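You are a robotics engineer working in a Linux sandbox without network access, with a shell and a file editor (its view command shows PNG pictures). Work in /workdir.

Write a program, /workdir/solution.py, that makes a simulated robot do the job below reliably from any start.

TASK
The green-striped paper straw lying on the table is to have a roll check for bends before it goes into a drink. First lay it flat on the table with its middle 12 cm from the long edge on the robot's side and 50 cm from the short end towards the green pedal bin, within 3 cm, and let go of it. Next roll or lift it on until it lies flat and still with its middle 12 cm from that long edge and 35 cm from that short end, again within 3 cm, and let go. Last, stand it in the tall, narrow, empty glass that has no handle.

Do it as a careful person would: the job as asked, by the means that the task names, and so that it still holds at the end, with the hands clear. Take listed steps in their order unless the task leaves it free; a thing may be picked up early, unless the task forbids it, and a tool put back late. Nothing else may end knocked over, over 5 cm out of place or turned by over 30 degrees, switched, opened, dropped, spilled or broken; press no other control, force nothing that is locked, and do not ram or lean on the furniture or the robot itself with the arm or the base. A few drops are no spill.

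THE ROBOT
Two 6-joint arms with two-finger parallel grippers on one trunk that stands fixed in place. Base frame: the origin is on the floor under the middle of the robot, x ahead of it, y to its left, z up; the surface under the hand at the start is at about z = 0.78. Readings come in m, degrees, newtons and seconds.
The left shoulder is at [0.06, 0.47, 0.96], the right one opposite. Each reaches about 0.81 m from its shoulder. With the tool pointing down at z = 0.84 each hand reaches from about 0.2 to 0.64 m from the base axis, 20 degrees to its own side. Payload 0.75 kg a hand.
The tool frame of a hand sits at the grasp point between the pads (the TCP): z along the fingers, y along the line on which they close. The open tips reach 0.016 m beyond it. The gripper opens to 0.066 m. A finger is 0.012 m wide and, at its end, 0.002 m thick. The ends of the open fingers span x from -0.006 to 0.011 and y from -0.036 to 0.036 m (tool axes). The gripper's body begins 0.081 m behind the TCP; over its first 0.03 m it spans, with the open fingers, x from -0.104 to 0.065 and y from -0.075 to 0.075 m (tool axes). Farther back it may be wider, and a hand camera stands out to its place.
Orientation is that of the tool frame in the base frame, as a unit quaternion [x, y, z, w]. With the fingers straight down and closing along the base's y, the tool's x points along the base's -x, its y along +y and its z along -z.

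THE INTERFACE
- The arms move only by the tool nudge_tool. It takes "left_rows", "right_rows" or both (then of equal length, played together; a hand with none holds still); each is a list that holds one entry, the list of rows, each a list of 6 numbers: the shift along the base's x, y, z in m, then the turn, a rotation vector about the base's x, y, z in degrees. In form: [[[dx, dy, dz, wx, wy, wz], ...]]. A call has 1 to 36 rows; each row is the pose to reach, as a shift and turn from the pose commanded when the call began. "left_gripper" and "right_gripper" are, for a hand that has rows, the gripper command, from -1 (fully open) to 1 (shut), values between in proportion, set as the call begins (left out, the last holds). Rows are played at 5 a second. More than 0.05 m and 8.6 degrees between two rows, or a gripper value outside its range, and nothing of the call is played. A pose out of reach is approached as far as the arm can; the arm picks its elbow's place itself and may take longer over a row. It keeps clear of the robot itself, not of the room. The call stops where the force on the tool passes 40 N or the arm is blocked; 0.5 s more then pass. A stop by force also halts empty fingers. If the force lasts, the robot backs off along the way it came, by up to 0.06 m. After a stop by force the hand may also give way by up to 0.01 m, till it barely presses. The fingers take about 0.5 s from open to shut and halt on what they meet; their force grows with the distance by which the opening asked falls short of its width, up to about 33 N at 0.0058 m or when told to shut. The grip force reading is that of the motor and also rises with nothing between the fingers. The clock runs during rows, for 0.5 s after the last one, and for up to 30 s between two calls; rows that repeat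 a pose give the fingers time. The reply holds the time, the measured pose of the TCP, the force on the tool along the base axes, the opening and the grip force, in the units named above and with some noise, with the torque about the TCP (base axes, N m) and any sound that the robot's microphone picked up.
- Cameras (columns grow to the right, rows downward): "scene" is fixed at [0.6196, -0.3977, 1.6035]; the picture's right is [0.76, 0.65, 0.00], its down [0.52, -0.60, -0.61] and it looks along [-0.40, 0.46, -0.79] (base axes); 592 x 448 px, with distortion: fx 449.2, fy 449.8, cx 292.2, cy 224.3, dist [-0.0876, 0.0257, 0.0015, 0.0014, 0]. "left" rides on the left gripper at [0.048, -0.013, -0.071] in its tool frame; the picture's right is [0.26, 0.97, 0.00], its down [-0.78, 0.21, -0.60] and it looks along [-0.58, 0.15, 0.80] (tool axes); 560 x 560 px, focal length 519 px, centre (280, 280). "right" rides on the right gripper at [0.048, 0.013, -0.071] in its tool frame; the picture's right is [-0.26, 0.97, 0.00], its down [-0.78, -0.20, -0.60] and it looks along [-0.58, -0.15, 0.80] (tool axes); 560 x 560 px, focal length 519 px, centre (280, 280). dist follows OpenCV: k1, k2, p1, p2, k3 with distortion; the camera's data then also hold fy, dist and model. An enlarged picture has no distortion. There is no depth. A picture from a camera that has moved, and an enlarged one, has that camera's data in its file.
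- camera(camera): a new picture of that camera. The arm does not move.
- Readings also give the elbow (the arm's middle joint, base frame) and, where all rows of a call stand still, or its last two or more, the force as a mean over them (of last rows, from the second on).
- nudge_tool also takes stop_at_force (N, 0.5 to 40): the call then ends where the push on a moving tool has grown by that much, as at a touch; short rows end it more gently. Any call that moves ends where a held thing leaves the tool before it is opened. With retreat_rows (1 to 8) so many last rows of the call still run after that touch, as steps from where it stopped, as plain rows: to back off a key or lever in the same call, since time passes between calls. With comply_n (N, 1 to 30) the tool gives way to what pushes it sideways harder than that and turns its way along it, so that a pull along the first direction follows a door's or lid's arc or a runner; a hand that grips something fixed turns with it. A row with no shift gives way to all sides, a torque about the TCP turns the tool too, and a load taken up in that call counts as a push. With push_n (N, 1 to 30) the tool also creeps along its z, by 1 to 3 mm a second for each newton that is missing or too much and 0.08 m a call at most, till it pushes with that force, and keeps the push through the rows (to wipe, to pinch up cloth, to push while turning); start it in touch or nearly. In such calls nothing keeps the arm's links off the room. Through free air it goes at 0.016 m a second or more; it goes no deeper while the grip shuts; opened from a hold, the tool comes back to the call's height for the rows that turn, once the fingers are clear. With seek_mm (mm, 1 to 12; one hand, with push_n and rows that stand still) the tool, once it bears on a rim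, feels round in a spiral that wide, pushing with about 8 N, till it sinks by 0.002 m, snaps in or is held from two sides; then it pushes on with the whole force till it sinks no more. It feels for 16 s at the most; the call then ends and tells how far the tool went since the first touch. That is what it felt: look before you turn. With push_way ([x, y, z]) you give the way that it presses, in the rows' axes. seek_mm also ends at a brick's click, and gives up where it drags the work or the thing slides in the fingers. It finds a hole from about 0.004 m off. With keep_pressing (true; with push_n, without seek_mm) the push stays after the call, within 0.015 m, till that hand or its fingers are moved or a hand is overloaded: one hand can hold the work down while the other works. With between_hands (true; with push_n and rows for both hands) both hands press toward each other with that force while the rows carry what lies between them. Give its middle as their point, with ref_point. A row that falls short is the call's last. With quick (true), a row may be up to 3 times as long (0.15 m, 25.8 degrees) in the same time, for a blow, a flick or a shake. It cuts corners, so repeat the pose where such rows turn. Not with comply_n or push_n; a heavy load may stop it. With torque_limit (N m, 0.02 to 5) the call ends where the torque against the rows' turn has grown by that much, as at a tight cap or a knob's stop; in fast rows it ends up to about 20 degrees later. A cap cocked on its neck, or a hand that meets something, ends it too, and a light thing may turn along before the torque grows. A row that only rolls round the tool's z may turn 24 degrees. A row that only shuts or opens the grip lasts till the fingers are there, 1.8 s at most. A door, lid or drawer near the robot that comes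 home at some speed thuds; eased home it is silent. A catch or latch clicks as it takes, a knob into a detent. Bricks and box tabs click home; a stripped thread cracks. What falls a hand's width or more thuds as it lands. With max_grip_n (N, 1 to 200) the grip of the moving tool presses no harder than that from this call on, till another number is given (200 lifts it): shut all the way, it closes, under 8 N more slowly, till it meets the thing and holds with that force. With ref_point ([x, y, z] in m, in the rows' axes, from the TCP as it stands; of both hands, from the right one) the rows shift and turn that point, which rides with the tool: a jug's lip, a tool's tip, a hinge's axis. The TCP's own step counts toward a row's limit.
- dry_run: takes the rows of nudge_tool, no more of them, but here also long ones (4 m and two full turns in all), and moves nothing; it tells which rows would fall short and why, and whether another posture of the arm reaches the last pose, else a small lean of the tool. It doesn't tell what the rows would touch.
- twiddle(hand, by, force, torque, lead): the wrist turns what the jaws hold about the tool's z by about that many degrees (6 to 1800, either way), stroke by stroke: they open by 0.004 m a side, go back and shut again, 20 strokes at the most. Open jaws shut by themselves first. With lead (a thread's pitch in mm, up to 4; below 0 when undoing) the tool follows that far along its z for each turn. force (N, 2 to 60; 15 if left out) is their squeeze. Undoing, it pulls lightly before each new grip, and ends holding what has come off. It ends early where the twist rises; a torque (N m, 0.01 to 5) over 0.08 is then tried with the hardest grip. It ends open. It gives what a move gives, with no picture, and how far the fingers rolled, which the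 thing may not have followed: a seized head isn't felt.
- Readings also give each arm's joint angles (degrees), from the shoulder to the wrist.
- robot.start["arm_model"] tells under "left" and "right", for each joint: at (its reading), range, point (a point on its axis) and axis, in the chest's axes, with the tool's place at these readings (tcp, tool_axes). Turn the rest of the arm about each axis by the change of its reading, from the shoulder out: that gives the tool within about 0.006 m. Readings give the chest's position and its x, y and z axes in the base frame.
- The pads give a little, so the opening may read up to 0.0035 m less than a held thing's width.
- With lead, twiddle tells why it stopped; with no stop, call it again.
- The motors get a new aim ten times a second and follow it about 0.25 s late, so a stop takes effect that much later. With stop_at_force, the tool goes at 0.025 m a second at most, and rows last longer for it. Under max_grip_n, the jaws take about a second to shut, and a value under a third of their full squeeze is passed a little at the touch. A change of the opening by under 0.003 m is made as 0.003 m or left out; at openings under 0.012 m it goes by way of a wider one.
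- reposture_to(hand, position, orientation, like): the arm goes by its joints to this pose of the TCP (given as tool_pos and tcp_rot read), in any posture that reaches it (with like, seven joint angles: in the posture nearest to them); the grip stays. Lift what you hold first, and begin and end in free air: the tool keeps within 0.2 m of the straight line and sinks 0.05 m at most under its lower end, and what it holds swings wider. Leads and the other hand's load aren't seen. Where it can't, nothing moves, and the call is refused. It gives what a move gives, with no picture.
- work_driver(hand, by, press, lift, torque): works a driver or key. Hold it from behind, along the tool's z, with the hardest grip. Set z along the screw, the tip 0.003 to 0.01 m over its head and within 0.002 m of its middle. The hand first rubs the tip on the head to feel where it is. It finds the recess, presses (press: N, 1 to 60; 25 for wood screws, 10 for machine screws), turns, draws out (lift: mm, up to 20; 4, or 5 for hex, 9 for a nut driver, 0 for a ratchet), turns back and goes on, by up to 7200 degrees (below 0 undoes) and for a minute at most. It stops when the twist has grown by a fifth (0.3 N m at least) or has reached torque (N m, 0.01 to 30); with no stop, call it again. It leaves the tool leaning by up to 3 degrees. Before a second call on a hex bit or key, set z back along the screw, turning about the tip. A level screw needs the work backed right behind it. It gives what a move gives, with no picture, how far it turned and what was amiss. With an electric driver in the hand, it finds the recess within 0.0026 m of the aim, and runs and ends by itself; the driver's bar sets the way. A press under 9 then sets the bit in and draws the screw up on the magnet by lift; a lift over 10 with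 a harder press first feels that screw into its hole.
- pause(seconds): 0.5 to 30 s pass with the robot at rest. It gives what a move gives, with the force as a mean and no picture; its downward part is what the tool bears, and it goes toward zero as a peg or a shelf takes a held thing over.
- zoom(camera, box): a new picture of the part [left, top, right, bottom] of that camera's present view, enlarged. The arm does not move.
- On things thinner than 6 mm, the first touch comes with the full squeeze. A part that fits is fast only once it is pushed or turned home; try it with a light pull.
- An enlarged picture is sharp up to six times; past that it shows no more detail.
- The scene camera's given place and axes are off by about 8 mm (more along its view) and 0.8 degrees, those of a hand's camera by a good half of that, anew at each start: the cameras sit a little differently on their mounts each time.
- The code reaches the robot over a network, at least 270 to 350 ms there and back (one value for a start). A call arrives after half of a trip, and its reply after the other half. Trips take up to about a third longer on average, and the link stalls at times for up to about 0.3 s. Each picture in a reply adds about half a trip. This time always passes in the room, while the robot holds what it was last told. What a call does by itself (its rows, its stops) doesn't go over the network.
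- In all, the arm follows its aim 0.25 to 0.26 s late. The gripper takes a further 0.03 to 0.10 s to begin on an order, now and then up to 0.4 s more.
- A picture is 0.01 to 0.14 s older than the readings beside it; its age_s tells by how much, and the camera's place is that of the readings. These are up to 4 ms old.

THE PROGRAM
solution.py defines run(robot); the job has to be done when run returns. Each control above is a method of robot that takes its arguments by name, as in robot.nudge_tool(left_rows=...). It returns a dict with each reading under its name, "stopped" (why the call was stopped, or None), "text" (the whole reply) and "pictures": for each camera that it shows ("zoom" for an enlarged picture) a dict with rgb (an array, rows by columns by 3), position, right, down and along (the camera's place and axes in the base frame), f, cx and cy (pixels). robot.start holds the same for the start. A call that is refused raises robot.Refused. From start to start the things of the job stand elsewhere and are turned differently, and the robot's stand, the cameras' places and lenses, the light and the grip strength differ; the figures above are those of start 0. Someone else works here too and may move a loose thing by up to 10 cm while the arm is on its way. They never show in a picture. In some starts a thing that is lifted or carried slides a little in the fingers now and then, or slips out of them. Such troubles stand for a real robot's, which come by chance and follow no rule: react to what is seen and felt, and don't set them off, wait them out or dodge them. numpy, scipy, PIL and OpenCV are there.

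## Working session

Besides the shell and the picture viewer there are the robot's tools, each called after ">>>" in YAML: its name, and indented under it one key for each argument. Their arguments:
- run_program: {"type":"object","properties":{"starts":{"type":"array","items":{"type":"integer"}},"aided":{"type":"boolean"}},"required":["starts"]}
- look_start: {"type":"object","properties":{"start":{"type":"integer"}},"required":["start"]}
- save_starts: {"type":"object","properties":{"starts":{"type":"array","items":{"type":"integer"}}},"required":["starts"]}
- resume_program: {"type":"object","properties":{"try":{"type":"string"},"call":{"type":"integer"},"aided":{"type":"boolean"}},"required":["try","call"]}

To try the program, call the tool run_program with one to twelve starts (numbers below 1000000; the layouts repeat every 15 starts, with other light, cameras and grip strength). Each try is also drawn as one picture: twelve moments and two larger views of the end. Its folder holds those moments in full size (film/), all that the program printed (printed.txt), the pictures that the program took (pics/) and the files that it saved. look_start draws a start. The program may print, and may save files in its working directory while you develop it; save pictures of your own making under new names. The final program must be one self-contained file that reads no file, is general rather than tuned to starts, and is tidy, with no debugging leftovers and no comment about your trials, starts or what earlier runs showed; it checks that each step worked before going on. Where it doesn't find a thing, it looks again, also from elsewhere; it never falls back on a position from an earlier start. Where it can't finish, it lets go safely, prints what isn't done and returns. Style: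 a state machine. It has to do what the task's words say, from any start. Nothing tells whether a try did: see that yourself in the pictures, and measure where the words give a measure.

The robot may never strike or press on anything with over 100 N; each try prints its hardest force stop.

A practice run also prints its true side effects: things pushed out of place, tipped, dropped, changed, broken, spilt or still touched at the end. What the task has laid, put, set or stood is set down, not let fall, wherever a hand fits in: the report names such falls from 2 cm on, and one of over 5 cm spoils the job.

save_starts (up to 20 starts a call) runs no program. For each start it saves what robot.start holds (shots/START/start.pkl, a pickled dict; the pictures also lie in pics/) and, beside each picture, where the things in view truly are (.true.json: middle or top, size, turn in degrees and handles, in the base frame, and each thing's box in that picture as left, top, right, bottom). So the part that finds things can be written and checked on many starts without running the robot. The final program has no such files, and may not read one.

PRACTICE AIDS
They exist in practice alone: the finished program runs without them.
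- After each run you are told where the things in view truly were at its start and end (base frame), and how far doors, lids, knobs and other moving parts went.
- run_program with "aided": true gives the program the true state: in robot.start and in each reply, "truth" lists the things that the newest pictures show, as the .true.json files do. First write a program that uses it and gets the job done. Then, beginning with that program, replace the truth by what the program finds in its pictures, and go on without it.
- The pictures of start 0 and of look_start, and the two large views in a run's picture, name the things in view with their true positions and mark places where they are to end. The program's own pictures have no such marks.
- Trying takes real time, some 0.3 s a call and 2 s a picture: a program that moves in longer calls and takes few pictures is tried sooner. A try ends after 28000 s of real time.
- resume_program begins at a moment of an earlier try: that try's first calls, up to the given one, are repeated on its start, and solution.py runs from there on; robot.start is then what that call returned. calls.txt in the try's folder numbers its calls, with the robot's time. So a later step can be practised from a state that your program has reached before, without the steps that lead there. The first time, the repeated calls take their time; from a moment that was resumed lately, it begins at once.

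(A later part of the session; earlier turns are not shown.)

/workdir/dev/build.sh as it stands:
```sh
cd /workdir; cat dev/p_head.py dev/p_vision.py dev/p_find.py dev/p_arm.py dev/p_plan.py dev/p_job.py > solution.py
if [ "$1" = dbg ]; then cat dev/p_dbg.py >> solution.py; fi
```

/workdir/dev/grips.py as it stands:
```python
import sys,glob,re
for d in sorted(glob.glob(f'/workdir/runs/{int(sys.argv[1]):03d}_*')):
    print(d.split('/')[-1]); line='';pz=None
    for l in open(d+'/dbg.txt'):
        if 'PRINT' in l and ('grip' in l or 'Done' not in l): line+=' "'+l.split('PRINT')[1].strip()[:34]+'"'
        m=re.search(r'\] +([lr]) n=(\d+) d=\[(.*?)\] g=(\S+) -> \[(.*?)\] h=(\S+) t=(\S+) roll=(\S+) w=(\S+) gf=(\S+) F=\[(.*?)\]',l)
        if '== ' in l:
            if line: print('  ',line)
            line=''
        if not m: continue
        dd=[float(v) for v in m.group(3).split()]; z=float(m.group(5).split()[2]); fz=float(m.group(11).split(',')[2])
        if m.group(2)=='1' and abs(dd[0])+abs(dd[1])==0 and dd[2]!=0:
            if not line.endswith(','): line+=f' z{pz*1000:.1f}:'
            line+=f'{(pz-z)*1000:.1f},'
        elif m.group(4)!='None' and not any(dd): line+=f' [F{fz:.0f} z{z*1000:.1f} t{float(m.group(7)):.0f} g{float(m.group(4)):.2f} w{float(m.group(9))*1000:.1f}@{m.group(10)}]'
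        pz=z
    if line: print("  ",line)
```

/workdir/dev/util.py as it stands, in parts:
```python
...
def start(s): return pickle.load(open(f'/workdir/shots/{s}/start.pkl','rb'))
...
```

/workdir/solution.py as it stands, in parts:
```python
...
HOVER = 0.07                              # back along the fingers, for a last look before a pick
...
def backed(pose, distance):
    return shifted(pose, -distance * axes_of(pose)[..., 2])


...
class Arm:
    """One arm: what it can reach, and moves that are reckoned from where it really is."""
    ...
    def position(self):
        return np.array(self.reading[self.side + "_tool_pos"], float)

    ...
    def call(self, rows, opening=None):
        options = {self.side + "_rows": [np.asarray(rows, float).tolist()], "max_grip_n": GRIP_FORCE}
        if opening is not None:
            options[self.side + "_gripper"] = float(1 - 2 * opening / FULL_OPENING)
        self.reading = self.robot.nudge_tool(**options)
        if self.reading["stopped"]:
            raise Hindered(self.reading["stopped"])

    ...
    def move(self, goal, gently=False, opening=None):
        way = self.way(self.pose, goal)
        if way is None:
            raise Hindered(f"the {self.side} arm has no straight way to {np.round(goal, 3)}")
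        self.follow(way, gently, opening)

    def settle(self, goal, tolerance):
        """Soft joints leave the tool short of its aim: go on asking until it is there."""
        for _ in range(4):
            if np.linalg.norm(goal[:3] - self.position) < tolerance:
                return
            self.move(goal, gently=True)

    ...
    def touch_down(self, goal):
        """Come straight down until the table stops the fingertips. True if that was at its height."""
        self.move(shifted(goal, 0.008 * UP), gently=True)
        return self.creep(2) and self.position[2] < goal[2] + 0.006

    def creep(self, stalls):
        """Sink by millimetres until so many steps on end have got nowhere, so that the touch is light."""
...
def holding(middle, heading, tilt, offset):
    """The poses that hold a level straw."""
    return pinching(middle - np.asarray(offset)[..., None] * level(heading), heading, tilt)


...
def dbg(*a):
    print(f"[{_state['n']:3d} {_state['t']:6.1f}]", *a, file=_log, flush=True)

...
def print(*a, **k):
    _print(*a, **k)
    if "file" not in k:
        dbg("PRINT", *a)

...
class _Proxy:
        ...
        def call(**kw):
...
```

```bash
cd /workdir && python dev/grips.py 012 | cut -c1-900; python dev/grips.py 010 | cut -c1-700; cat runs/014_start5/printed.txt | tail -20; ls runs/014_start5
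```

```text
012_start0
    "grip 7 17 2.5"
012_start1
    "grip 200 17 4"
    z815.7:11.7,2.1,1.0,1.3,0.3,1.5,1.4,0.3,0.2, [F12 z795.3 t-0 g0.48 w18.3@3.2] [F1 z795.2 t-0 g0.88 w4.9@0.4] "stopped in row 4 (left hand): the " "up 4.3@0.1 [0.778, 0.786]" z822.3:2.3,0.3,1.1,1.2,1.3,1.3,1.3,0.3,1.3,0.3,1.1,1.1,1.0,1.2,1.0,1.2,1.0,1.5,0.5,1.1,1.3,0.5,1.3,1.1,0.3, [F6 z796.2 t1 g0.09 w30.2@0.0]
    z803.9:1.4,1.0,1.5,0.3,1.4,1.1,1.3,0.3,0.1,0.0, [F14 z795.4 t-0 g0.48 w18.6@6.0] [F13 z795.5 t-0 g0.88 w6.4@4.8] "up 4.9@0.0 [0.778, 0.786]" z822.4:2.3,1.1,1.3,0.9,0.4,1.2,0.8,1.0,2.6,0.5,1.0,0.6,0.6,1.0,1.8,1.0,0.9,0.8,0.9,0.9,0.9,0.6,1.5,0.2,1.3, [F5 z796.1 t1 g0.09 w29.3@0.1]
    z803.9:1.6,1.4,1.2,0.2,1.0,1.1,0.9,0.9,0.1,0.0, [F13 z795.4 t-0 g0.48 w19.1@6.1] [F11 z795.5 t-0 g0.88 w5.2@5.2] "up 3.8@0.1 [0.778, 0.786]" z821.8:1.2,0.7,0.7,2.2,1.0,0.3,1.0,1.2,1.2,1.1,0.3,1.0,1.2,1.3,1.3,0.2,1.2,1.6,0.3,1.6,1.4,0.5,1.0,1.4,0.3, [F6 z796.1 t1 g0.09 w29.6@0.0]
    z803.5:2.6,0.8,0.8,1.3,0.3,1.6,0.2,0.2, [F9 z795.6 t-0 g0.48 w18.0@3.8] [F12 z795.5 t-0 g0.88 w4.6@3.6] "up 3.5@0.1 [0.778, 0.786]" z822.5:1.8,0.7,0.7,1.7,0.8,1.9,1.0,1.5,0.4,1.1,0.3,1.0,1.4,0.7,1.1,1.0,1.4,0.8,0.4,1.4,1.4,0.4,1.7,1.3,0.7, [F5 z796.2 t1 g0.09 w29.0@0.0]
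012_start4
    "grip 4 12 4"
    z803.9:1.8,1.5,0.5,1.6,0.3,1.3,0.3,0.4,0.5,0.0,0.0, [F11 z795.6 t0 g0.64 w12.0@1.6] [F9 z795.7 t0 g0.88 w8.6@2.3] "up 4.3@10.1 [0.817, 0.828]" z821.1:2.3,1.7,0.2,0.4,2.1,0.5,1.2,0.8,0.9,1.1,1.0,1.8,0.3,0.5,0.8,1.1,2.0,0.9,0.3,0.8,1.6,0.2,1.3,1.0,0.7, [F8 z795.7 t2 g0.09 w30.0@0.0]
    z816.5:11.8,1.6,1.4,0.7,0.8,1.2,0.5,0.9,1.9,0.0,0.1, [F10 z795.6 t0 g0.64 w12.2@0.4] [F10 z795.6 t0 g0.88 w9.6@3.5] "up 4.6@8.6 [0.819, 0.83]" z820.9:1.7,1.1,0.6,1.9,0.8,1.2,0.8,0.4,1.5,1.2,1.0,0.5,0.7,1.1,1.4,0.7,2.5,0.2,1.1,1.1,0.3,1.5,0.9,1.1, "stopped in row 1 (left hand): the " [F-1 z795.8 t2 g0.09 w30.5@0.0]
    z802.3:1.6,1.0,0.8,1.3,1.0,0.2,0.7,0.0,0.0, [F11 z795.5 t0 g0.64 w12.5@0.4] [F10 z795.5 t0 g0.88 w6.0@2.5] "up 4.3@0.1 [0.777, 0.785]" z820.3:1.8,1.5,0.4,1.5,0.6,1.8,0.9,0.2,0.7,2.0,0.6,1.1,0.7,0.9,1.1,1.1,0.9,0.8,0.7,2.0,0.8,1.4,0.8,0.4,0.0, [F9 z795.6 t2 g0.09 w30.2@0.2]
    z802.9:1.2,1.1,1.2,0.7,0.2,1.8,0.4,0.5,0.0,0.0, [F9 z795.9 t0 g0.64 w12.5@1.1] [F9 z795.6 t0 g0.88 w4.1@4.7] "up 2.9@0.0 [0.777, 0.785]" z821.2:2.0,1.6,0.9,0.1,0.3, [F4 z815.0 t2 g0.09 w29.8@0.0]
012_start5
    "grip 200 8 4"
    z804.8:1.3,1.9,0.2,1.4,1.6,0.2,1.6,0.5,0.3,0.0,0.1, [F11 z795.7 t-0 g0.76 w8.9@4.4] [F14 z795.6 t-0 g0.88 w6.7@5.6] "up 3.7@2.0 [0.817, 0.828]" z823.9:1.9,0.5,1.6,1.3,0.5,0.9,1.2,2.7,0.4,0.8,1.2,0.5,0.9,0.4,1.0,1.0,1.5,1.0,1.1,1.0,1.1,1.9,0.4,1.5,0.4, [F6 z796.4 t1 g0.09 w29.6@0.0]
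    z803.8:2.0,2.0,0.7,0.4,1.5,0.7,0.6,0.1,0.0, [F6 z795.9 t-0 g0.76 w9.2@1.3] [F9 z795.8 t-0 g0.88 w4.1@0.0] "up 4.1@0.0 [0.779, 0.787]" z823.6:0.7,2.1,1.0,0.4,0.9,1.0,1.3,1.0,1.5,1.0,0.6,1.2,0.8,1.0,0.9,0.7,0.5,1.7,1.5,1.3,0.4,0.7,1.4,1.1,1.2, [F5 z797.2 t2 g0.09 w30.3@0.0]
    z802.7:2.2,1.1,1.1,0.2,1.2,1.0,0.1,0.0, [F6 z795.8 t-0 g0.76 w7.8@0.5] [F7 z795.8 t-0 g0.88 w4.8@0.1] "up 4.8@0.1 [0.778, 0.786]" z823.2:1.8,1.1,0.9,0.9,2.1,0.9,1.8,0.4,0.9,0.9,0.9,1.1,0.3,1.0,0.9,1.3,1.1,1.5,1.2,0.4,1.2,0.3,1.2,2.7,0.5, [F4 z796.6 t1 g0.09 w29.6@0.0]
    z815.2:11.2,1.5,0.3,1.6,1.6,0.3,1.6,0.5,0.7,0.0,0.0, [F6 z795.9 t-0 g0.76 w7.8@1.6] [F9 z795.8 t-0 g0.88 w4.4@0.5] "up 4.1@0.0 [0.778, 0.786]" z823.0:1.6,1.0,0.8,1.0,1.4,1.8,0.8,1.3,0.5,1.0,0.8,0.3,1.4,1.5,0.4,0.6,1.0,1.3,0.8,0.8,0.9,1.3,1.4,0.8,1.0, [F5 z796.6 t1 g0.09 w30.0@0.0]
012_start7
    "grip 10 17 4"
    z803.5:1.3,1.2,0.7,0.9,1.9,1.3,0.1,0.1, [F13 z796.1 t-0 g0.48 w18.4@3.9] [F1 z796.1 t-0 g0.88 w3.9@0.9] "stopped in row 4 (left hand): the " "up 4.1@0.7 [0.828, 0.836]" z819.9:0.5,0.8,0.8,1.4,1.6,0.7,1.5,0.7,0.9,1.2,0.7,1.6,0.3,1.1,1.5,0.3,1.1,1.2,0.5,0.2,1.7,0.5,2.2,0.5,-0.1, [F-1 z796.9 t1 g0.09 w29.9@0.0]
    z804.2:0.9,0.7,0.7,0.8,2.1,1.1,0.2,0.5,0.7,0.1,0.0, [F14 z796.2 t0 g0.48 w18.5@4.4] [F14 z796.0 t0 g0.88 w5.1@4.2] "up 4.8@3.1 [0.82, 0.83]" z819.9:1.4,1.9,0.3,1.5,0.7,2.6,0.9,1.3,1.3,0.5,1.0,0.6,1.0,0.2,1.5,1.6,0.2,2.1,0.8,0.3,1.1,0.8,0.0,0.1, [F0 z796.7 t1 g0.09 w29.8@0.0]
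    z803.8:1.1,1.4,0.3,1.7,0.4,2.3,0.2,0.2, [F11 z796.2 t0 g0.48 w18.0@3.9] [F10 z796.2 t0 g0.88 w4.9@5.1] "up 4.8@4.5 [0.82, 0.83]" z821.6:2.0,1.6,0.5,1.0,1.2,0.9,0.7,1.0,1.5,0.6,0.9,1.7,0.7,1.5,1.1,0.6,1.6,0.2,0.8,1.7,0.9,0.7,0.9,0.9,0.1, [F1 z797.1 t1 g0.09 w29.8@0.0]
    z803.9:1.2,1.9,1.4,1.3,0.9,1.0,0.0,0.0, [F12 z796.1 t-0 g0.48 w18.5@4.9] [F11 z796.1 t-0 g0.88 w4.3@1.3] "up 4.3@2.0 [0.82, 0.83]" z820.0:1.9,0.3,2.3,0.4,1.3,1.0,0.2,1.2,1.2,1.3,1.0,0.2,1.2,1.2,1.1,1.4,0.9,1.3,0.2,1.4,0.6,1.3,0.7,0.1,0.1, [F-0 z797.0 t1 g0.09 w30.3@0.1]
012_start8
    "grip 7 17 4"
    z802.9:0.7,1.5,0.2,0.8,1.1,0.5,1.0,1.1,0.0,0.0, [F19 z795.9 t-0 g0.48 w20.1@6.4] [F18 z795.9 t-0 g0.88 w19.6@5.4] "up 4.6@0.1 [0.779, 0.787]" z822.5:1.6,1.5,2.0,0.6,0.8,0.8,1.8,0.3,1.5,0.2,1.8,1.0,1.3,1.6,0.2,0.3, [F-0 z805.1 t1 g0.09 w29.6@0.1]
    z804.1:2.6,0.6,1.1,1.0,1.2,0.7,0.9,0.1,0.0, [F14 z795.9 t-0 g0.48 w18.3@3.8] [F14 z795.9 t-0 g0.88 w14.4@5.2] "up 5.5@0.1 [0.779, 0.787]" z822.4:1.9,2.3,1.2,0.3,1.0,1.1,1.0,0.7,1.4,0.4,0.9,1.6,0.3,2.1,0.5,1.4,0.7,1.3,0.5,1.1,1.6,0.2,1.1,0.8,0.5, [F-1 z797.0 t1 g0.09 w29.6@0.1]
    z815.1:12.2,0.3,1.4,0.1,1.3,1.4,0.5,0.5,0.9,0.4,0.0,0.0, [F17 z796.0 t-0 g0.48 w19.4@5.7] [F17 z796.0 t-0 g0.88 w17.7@4.4] "up 5.6@0.0 [0.779, 0.787]" z824.3:2.4,1.8,0.8,1.9,0.4,1.1,0.7,0.8,1.0,0.9,0.4,2.0,0.2,1.5,1.1,0.7,1.5,0.7,1.1,2.8,0.2,1.1,0.2,1.6,0.9, [F-0 z796.8 t1 g0.09 w29.5@0.1]
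    z803.6:2.3,1.5,2.0,0.8,0.8,0.0,0.1, [F14 z796.0 t-0 g0.48 w18.8@4.2] [F13 z796.0 t-0 g0.88 w18.7@4.6] "up 3.2@0.1 [0.779, 0.787]" z820.2:0.9,1.8,1.1,1.3,0.8,0.9,1.0,1.0,0.7,2.0,1.6,0.9,0.9,0.8,1.0,1.7,0.9,0.9,0.4,0.9,0.9,1.6,0.1,0.0, [F1 z796.7 t1 g0.09 w30.5@0.0]
010_start3
    [F-2 z1036.3 t-1 g-0.33 w44.1@0.1] [F-3 z1036.4 t-1 g0.52 w15.9@0.0] [F-3 z1036.6 t-1 g0.79 w6.0@0.1] [F-3 z1036.6 t-1 g0.82 w6.0@0.0] [F-2 z1036.7 t-1 g0.85 w6.0@0.1] [F-1 z1036.6 t-0 g0.88 w3.9@0.0] [F0 z1036.6 t-1 g0.91 w3.9@0.1] [F0 z1036.5 t-1 g0.94 w1.8@0.0] [F-0 z1036.4 t-1 g0.97 w0.0@25.8] [F1 z1036.4 t-1 g1.00 w0.0@25.8] [F-3 z1036.4 t-1 g0.52 w15.9@0.0] [F-3 z1036.6 t-1 g0.85 w6.0@0.0] [F0 z1036.5 t-1 g0.52 w15.9@0.2] [F0 z1036.5 t-1 g0.85 w6.0@0.0] [F-2 z1036.5 t-1 g0.52 w15.9@0.1] [F-2 z1035.8 t-1 g0.88 w3.9@0.1] [F-3 z1035.9 t-1 g0.52 w15.9@0.1] [F-4 z1036.1 t-1 g0.88 w3.9@0.0] [F-3 z1036.2 t-1 g-0.33 w44.1@0.3] "air 44:44.1@0.1 16:15.9@0.0 7:6.0@" "{'name': 'paper straw', '
010_start5
    [F-5 z1002.5 t-1 g-0.33 w44.0@0.0] [F5 z1002.4 t-0 g0.52 w15.9@0.1] [F-3 z1002.4 t-0 g0.79 w5.9@0.1] [F-2 z1002.5 t-0 g0.82 w5.9@0.0] [F-2 z1002.5 t-1 g0.85 w5.9@0.1] [F0 z1002.5 t-0 g0.88 w4.1@0.2] [F-0 z1002.4 t-0 g0.91 w4.1@0.0] [F-3 z1002.6 t-0 g0.94 w1.5@0.1] [F-3 z1002.7 t-0 g0.97 w0.0@25.6] [F-2 z1002.9 t-0 g1.00 w0.0@25.2] [F-3 z1003.1 t-0 g0.52 w15.9@0.1] [F5 z1002.2 t-0 g0.85 w5.9@0.2] [F-1 z1002.1 t-0 g0.52 w15.9@0.0] [F-4 z1002.2 t-1 g0.85 w5.9@0.1] [F4 z1002.0 t-0 g0.52 w15.9@0.0] [F-2 z1002.0 t-0 g0.88 w4.1@0.1] [F-4 z1002.5 t-1 g0.52 w15.9@0.0] [F4 z1002.3 t-0 g0.88 w4.1@0.1] [F-2 z1002.3 t-1 g-0.33 w44.0@0.1] "air 44:44.0@0.0 16:15.9@0.1 7:5.9@" "{'name': 'paper straw', '
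calls.txt
dbg.txt
film
film.png
pics
printed.txt
solution.py
```

```bash
cd /workdir && cat > dev/x_grip3.py <<'EOF'
def run(robot):
    out = open("dbg.txt", "w")
    t = [0]
    def ask(w, n=1, **k):
        r = robot.nudge_tool(left_rows=[[[0.0] * 6] * n], left_gripper=1 - 2 * w / 66, **k)
        dt, t[0] = r["t"] - t[0], r["t"]
        return f"{r['left_gripper_width']*1000:.1f}" + (f"@{r['left_grip_force']}" if r['left_grip_force'] > 0.4 else "") + f"({dt:.1f})"
    def series(name, pre, end, count=10, **k):
        print(name, f"{pre}->{end}:", *[ask(pre, **k).split("(")[0] + ">" + ask(end, **k) for _ in range(count)], file=out, flush=True)
    for phase in ("fresh", "shut"):
        series(phase, 30, 5.3)
        series(phase, 17, 5.3)
        series(phase, 16, 5.3)
        series(phase, 13, 5.3)
        series(phase, 10, 5.3)
        series(phase, 9, 5.3)
        series(phase, 30, 13.1)
        series(phase, 66, 13.1)
        ask(0); ask(30)
EOF
cp dev/x_grip3.py solution.py
```

```text
(no output)
```

>>> run_program:
  starts: [1,8]

```text
start 1: the program ran to its end; ended at 424 s after 324 calls; force stops 0; side effects: none; picture: runs/015_start1/film.png
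truly, at the start (base frame, m): paper straw middle [0.432, 0.273, 0.783], turned -90.0 degrees; table front strip top [0.375, 0.35, 0.78], turned -90.0 degrees; tall glass middle [0.36, -0.192, 0.855], turned 126.0 degrees; artificial flower bunch middle [0.644, 0.157, 0.877], turned -90.0 degrees
truly, at the end (base frame, m): paper straw middle [0.432, 0.273, 0.783], turned -90.0 degrees; table front strip top [0.375, 0.35, 0.78], turned -90.0 degrees; tall glass middle [0.36, -0.192, 0.855], turned 126.0 degrees; artificial flower bunch middle [0.644, 0.157, 0.877], turned -90.0 degrees

start 8: the program ran to its end; ended at 415 s after 324 calls; force stops 0; side effects: none; picture: runs/015_start8/film.png
truly, at the start (base frame, m): paper straw middle [0.405, 0.245, 0.783], turned -90.0 degrees; table front strip top [0.325, 0.3, 0.78], turned -90.0 degrees; tall glass middle [0.308, -0.174, 0.855], turned 73.0 degrees; teaspoon middle [0.54, -0.258, 0.787], turned 5.0 degrees; dial middle [0.54, -0.358, 0.828], turned to 0.0 degrees (shut 0.0, open 355.0); spoon middle [0.57, -0.088, 0.789], turned -4.0 degrees; kitchen timer middle [0.54, -0.358, 0.797], turned -90.0 degrees; artificial flower bunch middle [0.594, 0.108, 0.877], turned -90.0 degrees; bar spoon middle [0.61, -0.213, 0.784], turned -2.0 degrees; serving spoon middle [0.6, -0.153, 0.791], turned 3.0 degrees; woven flower basket middle [0.607, 0.115, 0.826], turned -90.0 degrees
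truly, at the end (base frame, m): paper straw middle [0.405, 0.245, 0.783], turned -90.0 degrees; table front strip top [0.325, 0.3, 0.78], turned -90.0 degrees; tall glass middle [0.308, -0.174, 0.855], turned 73.0 degrees; teaspoon middle [0.54, -0.258, 0.787], turned 5.0 degrees; dial middle [0.54, -0.358, 0.828], turned to 0.0 degrees (shut 0.0, open 355.0); spoon middle [0.57, -0.088, 0.789], turned -4.0 degrees; kitchen timer middle [0.54, -0.358, 0.797], turned -90.0 degrees; artificial flower bunch middle [0.594, 0.108, 0.877], turned -90.0 degrees; bar spoon middle [0.61, -0.213, 0.784], turned -2.0 degrees; serving spoon middle [0.6, -0.153, 0.791], turned 3.0 degrees; woven flower basket middle [0.607, 0.115, 0.826], turned -90.0 degrees
truly, parts that move: dial turns from 0 (shut) to 355 (open) degrees: 0 at the start, 0 to 0 on the way, 0 at the end
```

```bash
cd /workdir && cat runs/015_start1/dbg.txt; echo; cat runs/015_start8/dbg.txt
```

```text
fresh 30->5.3: 29.9>6.1(1.4) 29.9>6.1(1.3) 29.9>6.1(1.3) 29.9>6.1(1.3) 29.9>6.1(1.3) 29.9>6.1(1.3) 29.9>6.1(1.3) 29.9>6.1(1.3) 29.9>6.1(1.3) 29.9>6.1(1.4)
fresh 17->5.3: 17.1>6.1(1.2) 17.1>6.1(1.3) 17.1>6.1(1.2) 17.1>6.1(1.3) 17.1>6.1(1.3) 17.1>6.1(1.4) 17.1>6.1(1.3) 17.1>5.8(1.2) 16.8>5.8(1.1) 16.8>5.8(1.1)
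fresh 16->5.3: 15.7>5.5(1.4) 15.4>4.9(1.3) 15.9>6.1(1.1) 16.2>6.1(1.3) 16.2>4.3(1.3) 16.5>4.6(1.3) 15.7>5.5(1.3) 16.5>4.9(1.2) 15.9>5.8(1.3) 15.7>5.5(1.3)
fresh 13->5.3: 13.3>4.9(1.3) 12.8>5.5(1.2) 12.5>5.2(1.3) 13.3>4.3(1.3) 13.3>4.9(1.1) 12.8>5.8(1.1) 12.8>5.5(1.2) 13.6>4.9(1.2) 13.0>6.1(1.2) 13.0>6.1(1.2)
fresh 10->5.3: 9.9>5.5(1.4) 10.4>4.9(1.1) 9.9>5.8(1.2) 9.3>4.6(1.4) 9.3>4.6(1.3) 9.3>5.8(1.5) 9.6>4.9(1.5) 9.9>4.6(1.3) 9.3>5.8(1.3) 9.9>5.5(1.2)
fresh 9->5.3: 9.0>6.1(1.6) 8.1>6.1(1.3) 9.9>5.5(1.3) 8.7>5.5(1.6) 9.0>5.8(1.3) 9.9>5.5(1.2) 9.0>5.8(1.6) 9.6>5.2(1.3) 8.4>5.8(1.7) 9.6>6.1(1.2)
fresh 30->13.1: 30.2>13.0(1.3) 30.2>13.0(1.3) 30.2>13.0(1.1) 30.2>13.0(1.3) 30.2>13.0(1.3) 30.2>13.0(1.1) 30.2>13.0(1.3) 30.2>13.0(1.3) 30.2>13.0(1.0) 30.2>13.0(1.3)
fresh 66->13.1: 66.1>12.8(1.4) 66.1>12.8(1.4) 65.8>13.6(1.5) 65.8>13.6(1.5) 66.1>13.0(1.3) 65.8>13.0(1.2) 66.1>13.0(1.5) 66.1>12.8(1.5) 66.1>12.8(1.5) 66.1>13.0(1.4)
shut 30->5.3: 29.9>6.1(1.3) 29.9>6.1(1.3) 29.9>6.1(1.3) 29.9>6.1(1.3) 29.9>6.1(1.3) 29.9>6.1(1.3) 29.9>6.1(1.2) 29.9>6.1(1.3) 29.9>6.1(1.3) 29.9>6.1(1.3)
shut 17->5.3: 17.1>6.1(1.5) 17.1>6.1(1.1) 17.1>6.1(1.3) 17.1>6.1(1.3) 17.1>6.1(1.2) 17.1>6.1(1.2) 17.1>6.1(1.3) 17.1>6.1(1.3) 17.1>6.1(1.5) 17.1>6.1(1.2)
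shut 16->5.3: 15.9>6.1(1.3) 15.9>6.1(1.1) 15.9>6.1(1.3) 15.9>6.1(1.2) 15.9>6.1(1.3) 15.9>6.1(1.3) 15.9>6.1(1.3) 15.9>6.1(1.3) 15.9>6.1(1.3) 15.9>6.1(1.2)
shut 13->5.3: 13.0>6.1(1.1) 13.0>6.1(1.3) 13.3>4.6(1.3) 13.6>4.9(1.3) 13.0>6.1(1.0) 13.0>6.1(1.3) 13.0>5.8(1.0) 12.8>5.8(1.3) 12.8>5.5(1.3) 12.5>5.2(1.1)
shut 10->5.3: 10.4>4.6(1.2) 9.0>6.1(1.3) 10.1>5.2(1.3) 10.1>4.3(1.5) 10.4>4.6(1.1) 9.3>4.3(1.5) 10.4>4.9(1.3) 9.6>5.5(1.3) 10.4>4.9(1.3) 9.9>6.1(1.4)
shut 9->5.3: 8.1>5.8(1.5) 9.9>5.5(1.2) 9.3>4.6(1.5) 9.0>6.1(1.6) 8.1>4.9(1.6) 8.1>6.1(1.7) 8.4>6.1(1.3) 8.1>4.3(1.6) 9.0>5.5(1.6) 9.3>4.6(1.5)
shut 30->13.1: 29.6>12.5(1.3) 29.6>12.5(1.2) 29.6>12.5(1.3) 29.6>12.5(1.3) 29.6>12.5(1.3) 29.6>12.5(1.3) 29.6>12.5(1.3) 29.6>12.5(1.2) 29.6>12.5(1.3) 29.6>12.5(1.3)
shut 66->13.1: 65.5>13.3(1.5) 66.1>12.8(1.4) 65.8>12.8(1.4) 65.8>12.8(1.5) 65.8>12.8(1.5) 65.8>12.8(1.7) 65.8>12.8(1.4) 65.8>12.8(1.4) 66.1>13.0(1.2) 66.1>12.8(1.5)

fresh 30->5.3: 30.0>6.0(1.3) 30.0>6.0(1.2) 30.0>6.0(1.2) 30.0>6.0(1.2) 30.0>6.0(1.2) 30.0>6.0(1.2) 30.0>6.0(1.2) 30.0>6.0(1.3) 30.0>6.0(1.2) 30.0>6.0(1.3)
fresh 17->5.3: 17.0>6.0(1.2) 17.0>6.0(1.3) 17.0>6.0(1.0) 17.0>6.0(1.2) 17.0>6.0(1.2) 17.0>6.0(1.3) 17.0>6.0(1.3) 17.0>6.0(1.0) 17.0>6.0(1.2) 17.0>6.0(1.2)
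fresh 16->5.3: 16.0>5.9(1.2) 15.9>5.8(1.3) 15.8>5.6(1.0) 15.6>5.2(1.2) 16.2>4.4(1.2) 16.4>4.8(1.3) 15.8>5.6(1.0) 15.6>5.2(1.2) 16.2>4.4(1.3) 16.4>4.8(1.2)
fresh 13->5.3: 12.8>5.7(1.1) 12.7>5.3(1.2) 13.3>4.6(1.2) 12.6>5.3(1.3) 13.3>4.5(1.2) 13.5>5.0(1.0) 13.0>6.0(1.3) 13.0>6.0(1.2) 13.0>6.0(1.2) 13.0>6.0(1.3)
fresh 10->5.3: 10.0>6.0(1.4) 9.9>5.5(1.2) 9.1>6.2(1.6) 10.2>6.1(1.4) 10.1>6.2(1.4) 10.2>4.5(1.2) 10.5>5.0(1.1) 10.0>5.2(1.2) 10.2>6.1(1.4) 10.1>4.3(1.4)
fresh 9->5.3: 8.7>5.3(1.2) 8.6>5.2(1.2) 8.5>6.1(1.2) 8.2>6.2(1.5) 8.4>4.7(1.5) 9.5>6.1(1.3) 8.2>4.6(1.2) 9.1>6.3(1.5) 8.5>5.1(1.5) 8.2>4.3(1.5)
fresh 30->13.1: 30.3>13.3(1.2) 30.3>13.3(1.2) 30.3>13.3(1.2) 30.3>13.3(1.4) 30.3>13.3(1.2) 30.3>13.3(1.2) 30.3>13.3(1.2) 30.3>13.3(1.2) 30.3>13.3(1.2) 30.3>13.3(1.2)
fresh 66->13.1: 66.0>12.9(1.4) 66.0>13.5(1.2) 66.0>13.5(1.4) 65.6>13.0(1.4) 65.5>13.3(1.2) 65.5>12.7(1.4) 66.0>13.2(1.4) 65.7>12.6(1.4) 66.0>12.9(1.4) 66.0>13.5(1.2)
shut 30->5.3: 30.0>6.0(1.2) 30.0>6.0(1.3) 30.0>6.0(1.2) 30.0>6.0(1.2) 30.0>6.0(1.2) 30.0>6.0(1.3) 30.0>6.0(1.2) 30.0>6.0(1.2) 30.0>6.0(1.2) 30.0>6.0(1.2)
shut 17->5.3: 17.0>6.0(1.2) 17.0>6.0(1.2) 17.0>6.0(1.2) 17.0>6.0(1.0) 17.0>6.0(1.2) 17.0>6.0(1.2) 17.0>6.0(1.2) 17.0>6.0(1.2) 17.0>6.0(1.3) 17.0>6.0(1.2)
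shut 16->5.3: 16.0>6.0(1.2) 16.0>6.0(1.0) 16.0>6.0(1.0) 16.0>6.0(1.2) 16.0>6.0(1.2) 16.0>6.0(1.2) 16.0>6.0(1.2) 16.0>6.0(1.2) 16.0>6.0(1.2) 16.0>6.0(1.2)
shut 13->5.3: 13.0>6.0(1.1) 13.0>6.1(1.0) 13.1>6.1(1.2) 13.1>6.3(1.2) 13.3>4.5(1.0) 12.5>5.0(1.2) 13.0>6.1(1.0) 13.1>6.2(1.2) 13.2>4.3(1.2) 13.3>4.6(1.0)
shut 10->5.3: 9.2>4.5(1.5) 9.1>6.2(1.6) 10.2>4.3(1.4) 10.3>4.6(1.2) 9.2>4.3(1.2) 10.3>4.6(1.4) 9.1>4.3(1.5) 10.3>4.7(1.0) 9.4>4.8(1.5) 9.6>4.9(1.2)
shut 9->5.3: 9.7>5.2(1.2) 8.4>4.8(1.6) 9.6>4.9(1.4) 9.7>4.7(1.3) 9.3>4.6(1.2) 9.3>4.6(1.5) 9.2>4.3(1.3) 8.7>5.3(1.2) 8.6>5.4(1.5) 8.7>5.4(1.3)
shut 30->13.1: 30.4>13.4(1.2) 30.4>13.4(1.3) 30.4>13.4(1.2) 30.4>13.4(1.2) 30.4>13.4(1.2) 30.4>13.4(1.2) 30.4>13.4(1.3) 30.4>13.4(1.2) 30.4>13.4(1.2) 30.4>13.4(1.2)
shut 66->13.1: 66.0>12.9(1.4) 66.0>13.2(1.4) 66.0>13.5(1.2) 65.6>12.8(1.4) 65.9>13.1(1.6) 65.6>13.2(1.4) 66.0>13.5(1.5) 65.6>13.1(1.2) 65.9>13.1(1.6) 65.9>12.9(1.5)
```

```bash
cd /workdir && cat > dev/x_grip4.py <<'EOF'

def _exp(robot):
    global GRIP_FORCE
    GRIP_FORCE = 200
    arm = Arm(robot, "left")
    st = [t for t in robot.start["truth"] if t["name"] == "paper straw"][0]
    rng = np.random.default_rng(0)
    note = [""]
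    def ask(w, limit=200):
        global GRIP_FORCE
        GRIP_FORCE = limit
        try:
            arm.call(np.zeros((2, 6)), w / 1000)
        except Hindered as e:
            note[0] += "!"
        GRIP_FORCE = 200
        return arm.reading["left_gripper_width"] * 1000
    pick = holding(np.array(st["centre"]), -90., 0., 0.03)
    arm.move(backed(pick, HOVER), opening=0.04)
    arm.move(backed(pick, 0.025), gently=True); arm.settle(backed(pick, 0.02), 0.005)
    arm.touch_down(pick)
    ask(16); arm.creep(2)
    z = arm.position[2]
    arm.move(backed(pick, 0.05), gently=True); arm.move(backed(pick, 0.02), gently=True)
    pick[2] = z
    arm.move(backed(pick, 0.005), gently=True)
    while arm.position[2] > z + 0.0014:
        arm.call([[0, 0, -0.0005, 0, 0, 0]])
    out = [f"gap {1000 * (arm.position[2] - z):.1f}"]
    for want in (5.4, 5.0, 5.0, 5.0, 4.7, 4.7, 4.7, 4.4, 4.4, 4.4, 4.0, 4.0, 4.0):
        for k in range(30):
            pre = ask(14) if k == 0 else (ask(22), ask(rng.uniform(13, 16), 5))[1]
            aim = want + (2 * pre - want + 1) % 2 - 1
            if abs(aim - want) < 0.2:
                break
        note[0] = ""
        w = ask(aim + 0.3)
        f = arm.reading["left_grip_force"]
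        r = robot.pause(seconds=2)
        out.append(f"{aim:.1f}>{w:.1f}@{f}/{r['left_gripper_width']*1000:.1f}@{r['left_grip_force']}{note[0]}")
    ask(30)
    arm.move(backed(pick, HOVER))
    dbg("RESULT", *out)
_run = _exp
EOF
sh dev/build.sh dbg; cat dev/x_grip4.py >> solution.py
```

```text
(no output)
```

>>> run_program:
  starts: [1,5,7,8]
  aided: true

```text
start 1: the program crashed; ended at 103 s after 92 calls; force stops 1, the hardest at 40 N; side effects: straws straw3 broken; straws straw3 is still touched; picture: runs/016_start1/film.png
truly, at the start (base frame, m): paper straw middle [0.432, 0.273, 0.783], turned -90.0 degrees; table front strip top [0.375, 0.35, 0.78], turned -90.0 degrees; tall glass middle [0.36, -0.192, 0.855], turned 126.0 degrees; artificial flower bunch middle [0.644, 0.157, 0.877], turned -90.0 degrees
truly, at the end (base frame, m): paper straw middle [0.439, 0.27, 0.781], turned -88.0 degrees; table front strip top [0.375, 0.35, 0.78], turned -90.0 degrees; clear plastic tub middle [0.65, 0.35, 0.812], turned -88.0 degrees; coconut jelly middle [0.649, 0.35, 0.79]; woven flower basket middle [0.657, 0.165, 0.826], turned -90.0 degrees; tall glass middle [0.36, -0.192, 0.855], turned 126.0 degrees; artificial flower bunch middle [0.644, 0.157, 0.877], turned -90.0 degrees; spoon middle [0.62, -0.096, 0.789], turned -4.0 degrees
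Traceback (most recent call last):
  File "solution.py", line 1307, in run
    _run(_Proxy(robot))
    ~~~~^^^^^^^^^^^^^^^
  File "solution.py", line 1338, in _exp
    arm.call([[0, 0, -0.0005, 0, 0, 0]])
    ~~~~~~~~^^^^^^^^^^^^^^^^^^^^^^^^^^^^
  File "solution.py", line 613, in call
    raise Hindered(self.reading["stopped"])
<run_path>.Hindered: stopped in row 1 (left hand): the force on the tool passed its limit at 40 N (the readings are from after the stop); the commanded pose is now the measured one

start 5: the program ran to its end; ended at 284 s after 197 calls; force stops 0; side effects: none; picture: runs/016_start5/film.png
truly, at the start (base frame, m): paper straw middle [0.438, 0.217, 0.783], turned -90.0 degrees; table front strip top [0.425, 0.35, 0.78], turned -90.0 degrees; tall glass top [0.496, -0.122, 0.794], turned -129.0 degrees; tall glass middle [0.496, -0.122, 0.855], turned -129.0 degrees; artificial flower bunch middle [0.694, 0.157, 0.877], turned -90.0 degrees; woven flower basket middle [0.707, 0.165, 0.826], turned -90.0 degrees; clear plastic tub middle [0.7, 0.35, 0.812], turned -88.0 degrees; coconut jelly middle [0.699, 0.35, 0.79]
truly, at the end (base frame, m): paper straw middle [0.416, 0.218, 0.783], turned -84.0 degrees; table front strip top [0.425, 0.35, 0.78], turned -90.0 degrees; tall glass top [0.496, -0.122, 0.794], turned -129.0 degrees; woven flower basket middle [0.707, 0.165, 0.826], turned -90.0 degrees; artificial flower bunch middle [0.694, 0.157, 0.877], turned -90.0 degrees; clear plastic tub middle [0.7, 0.35, 0.812], turned -88.0 degrees; coconut jelly middle [0.699, 0.35, 0.79]; tall glass middle [0.496, -0.122, 0.855], turned -129.0 degrees; spoon middle [0.67, -0.109, 0.789], turned -4.0 degrees

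start 7: the program ran to its end; ended at 457 s after 296 calls; force stops 0; side effects: none; picture: runs/016_start7/film.png
truly, at the start (base frame, m): paper straw middle [0.414, 0.243, 0.783], turned -90.0 degrees; table front strip top [0.375, 0.35, 0.78], turned -90.0 degrees; tall glass middle [0.406, -0.189, 0.855], turned 159.0 degrees; artificial flower bunch middle [0.644, 0.157, 0.877], turned -90.0 degrees; woven flower basket middle [0.657, 0.165, 0.826], turned -90.0 degrees; clear plastic tub middle [0.65, 0.35, 0.812], turned -88.0 degrees; coconut jelly middle [0.649, 0.35, 0.79]
truly, at the end (base frame, m): paper straw middle [0.419, 0.242, 0.783], turned -90.0 degrees; table front strip top [0.375, 0.35, 0.78], turned -90.0 degrees; clear plastic tub middle [0.65, 0.35, 0.812], turned -88.0 degrees; coconut jelly middle [0.649, 0.35, 0.79]; woven flower basket middle [0.657, 0.165, 0.826], turned -90.0 degrees; artificial flower bunch middle [0.644, 0.157, 0.877], turned -90.0 degrees; tall glass middle [0.406, -0.189, 0.855], turned 159.0 degrees; spoon middle [0.62, -0.022, 0.789], turned -4.0 degrees; ice cube middle [0.772, 0.024, 0.796], turned 143.0 degrees

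start 8: the program ran to its end; ended at 458 s after 314 calls; force stops 0; side effects: none; picture: runs/016_start8/film.png
truly, at the start (base frame, m): paper straw middle [0.405, 0.245, 0.783], turned -90.0 degrees; table front strip top [0.325, 0.3, 0.78], turned -90.0 degrees; tall glass middle [0.308, -0.174, 0.855], turned 73.0 degrees; teaspoon middle [0.54, -0.258, 0.787], turned 5.0 degrees; dial middle [0.54, -0.358, 0.828], turned to 0.0 degrees (shut 0.0, open 355.0); spoon middle [0.57, -0.088, 0.789], turned -4.0 degrees; kitchen timer middle [0.54, -0.358, 0.797], turned -90.0 degrees; artificial flower bunch middle [0.594, 0.108, 0.877], turned -90.0 degrees; bar spoon middle [0.61, -0.213, 0.784], turned -2.0 degrees; serving spoon middle [0.6, -0.153, 0.791], turned 3.0 degrees; woven flower basket middle [0.607, 0.115, 0.826], turned -90.0 degrees
truly, at the end (base frame, m): paper straw middle [0.41, 0.245, 0.783], turned -90.0 degrees; table front strip top [0.325, 0.3, 0.78], turned -90.0 degrees; tall glass middle [0.308, -0.174, 0.855], turned 73.0 degrees; clear plastic tub middle [0.6, 0.3, 0.812], turned -88.0 degrees; coconut jelly middle [0.599, 0.3, 0.79]; woven flower basket middle [0.607, 0.115, 0.826], turned -90.0 degrees; artificial flower bunch middle [0.594, 0.108, 0.877], turned -90.0 degrees; teaspoon middle [0.54, -0.258, 0.787], turned 5.0 degrees; dial middle [0.54, -0.358, 0.828], turned to 0.0 degrees (shut 0.0, open 355.0); spoon middle [0.57, -0.088, 0.789], turned -4.0 degrees; kitchen timer middle [0.54, -0.358, 0.797], turned -90.0 degrees; bar spoon middle [0.61, -0.213, 0.784], turned -2.0 degrees; serving spoon middle [0.6, -0.153, 0.791], turned 3.0 degrees
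truly, parts that move: dial turns from 0 (shut) to 355 (open) degrees: 0 at the start, 0 to 0 on the way, 0 at the end
```

```bash
cd /workdir && grep -h RESULT runs/016_*/dbg.txt
```

```text
[197  284.0] RESULT gap 1.2 5.4>5.2@0.0/5.2@0.4 4.8>4.4@0.1/4.4@0.1 5.0>5.2@0.1/5.2@0.1 5.2>5.2@0.0/5.2@0.0 4.8>5.2@2.4/4.8@1.5 4.6>5.2@0.0/5.2@0.0 4.6>4.1@0.0/4.1@0.0 4.6>4.4@1.0/4.4@0.3 4.4>4.1@0.3/4.1@0.1 4.4>4.1@0.1/4.4@0.5 4.2>4.4@0.3/4.1@0.0 4.2>4.1@0.1/4.1@0.1 3.8>4.1@0.2/4.1@0.1
[296  457.0] RESULT gap 1.0 6.0>6.0@0.0/6.0@0.1 4.8>5.3@2.3/5.3@1.3 4.8>5.4@1.7/5.4@0.8 5.0>5.3@2.4/5.3@1.4 4.6>5.3@2.1/5.3@2.4 4.6>5.3@2.6/5.3@2.7 4.6>5.3@2.4/5.3@2.8 4.6>5.3@2.3/5.3@2.9 4.6>5.3@2.1/5.3@2.5 4.6>5.3@2.1/5.3@1.9 4.2>5.3@3.7/5.3@3.2 3.0>4.9@5.9/4.9@5.9 4.0>5.1@3.9/5.1@4.1
[314  457.8] RESULT gap 1.1 5.4>5.5@0.2/5.5@0.4 5.0>5.4@1.2/5.4@1.0 4.8>5.4@1.6/5.4@1.2 4.8>5.3@1.1/5.3@1.0 4.6>5.3@1.4/5.3@1.6 4.6>5.3@1.2/5.3@1.3 4.6>5.3@1.7/5.3@1.3 3.4>5.0@4.4/5.0@4.3 4.2>5.2@2.3/5.2@2.1 4.4>5.3@1.8/5.3@2.3 3.6>5.1@3.2/5.1@4.0 4.2>5.2@2.5/5.2@2.9 3.6>5.1@3.9/5.1@3.5
```

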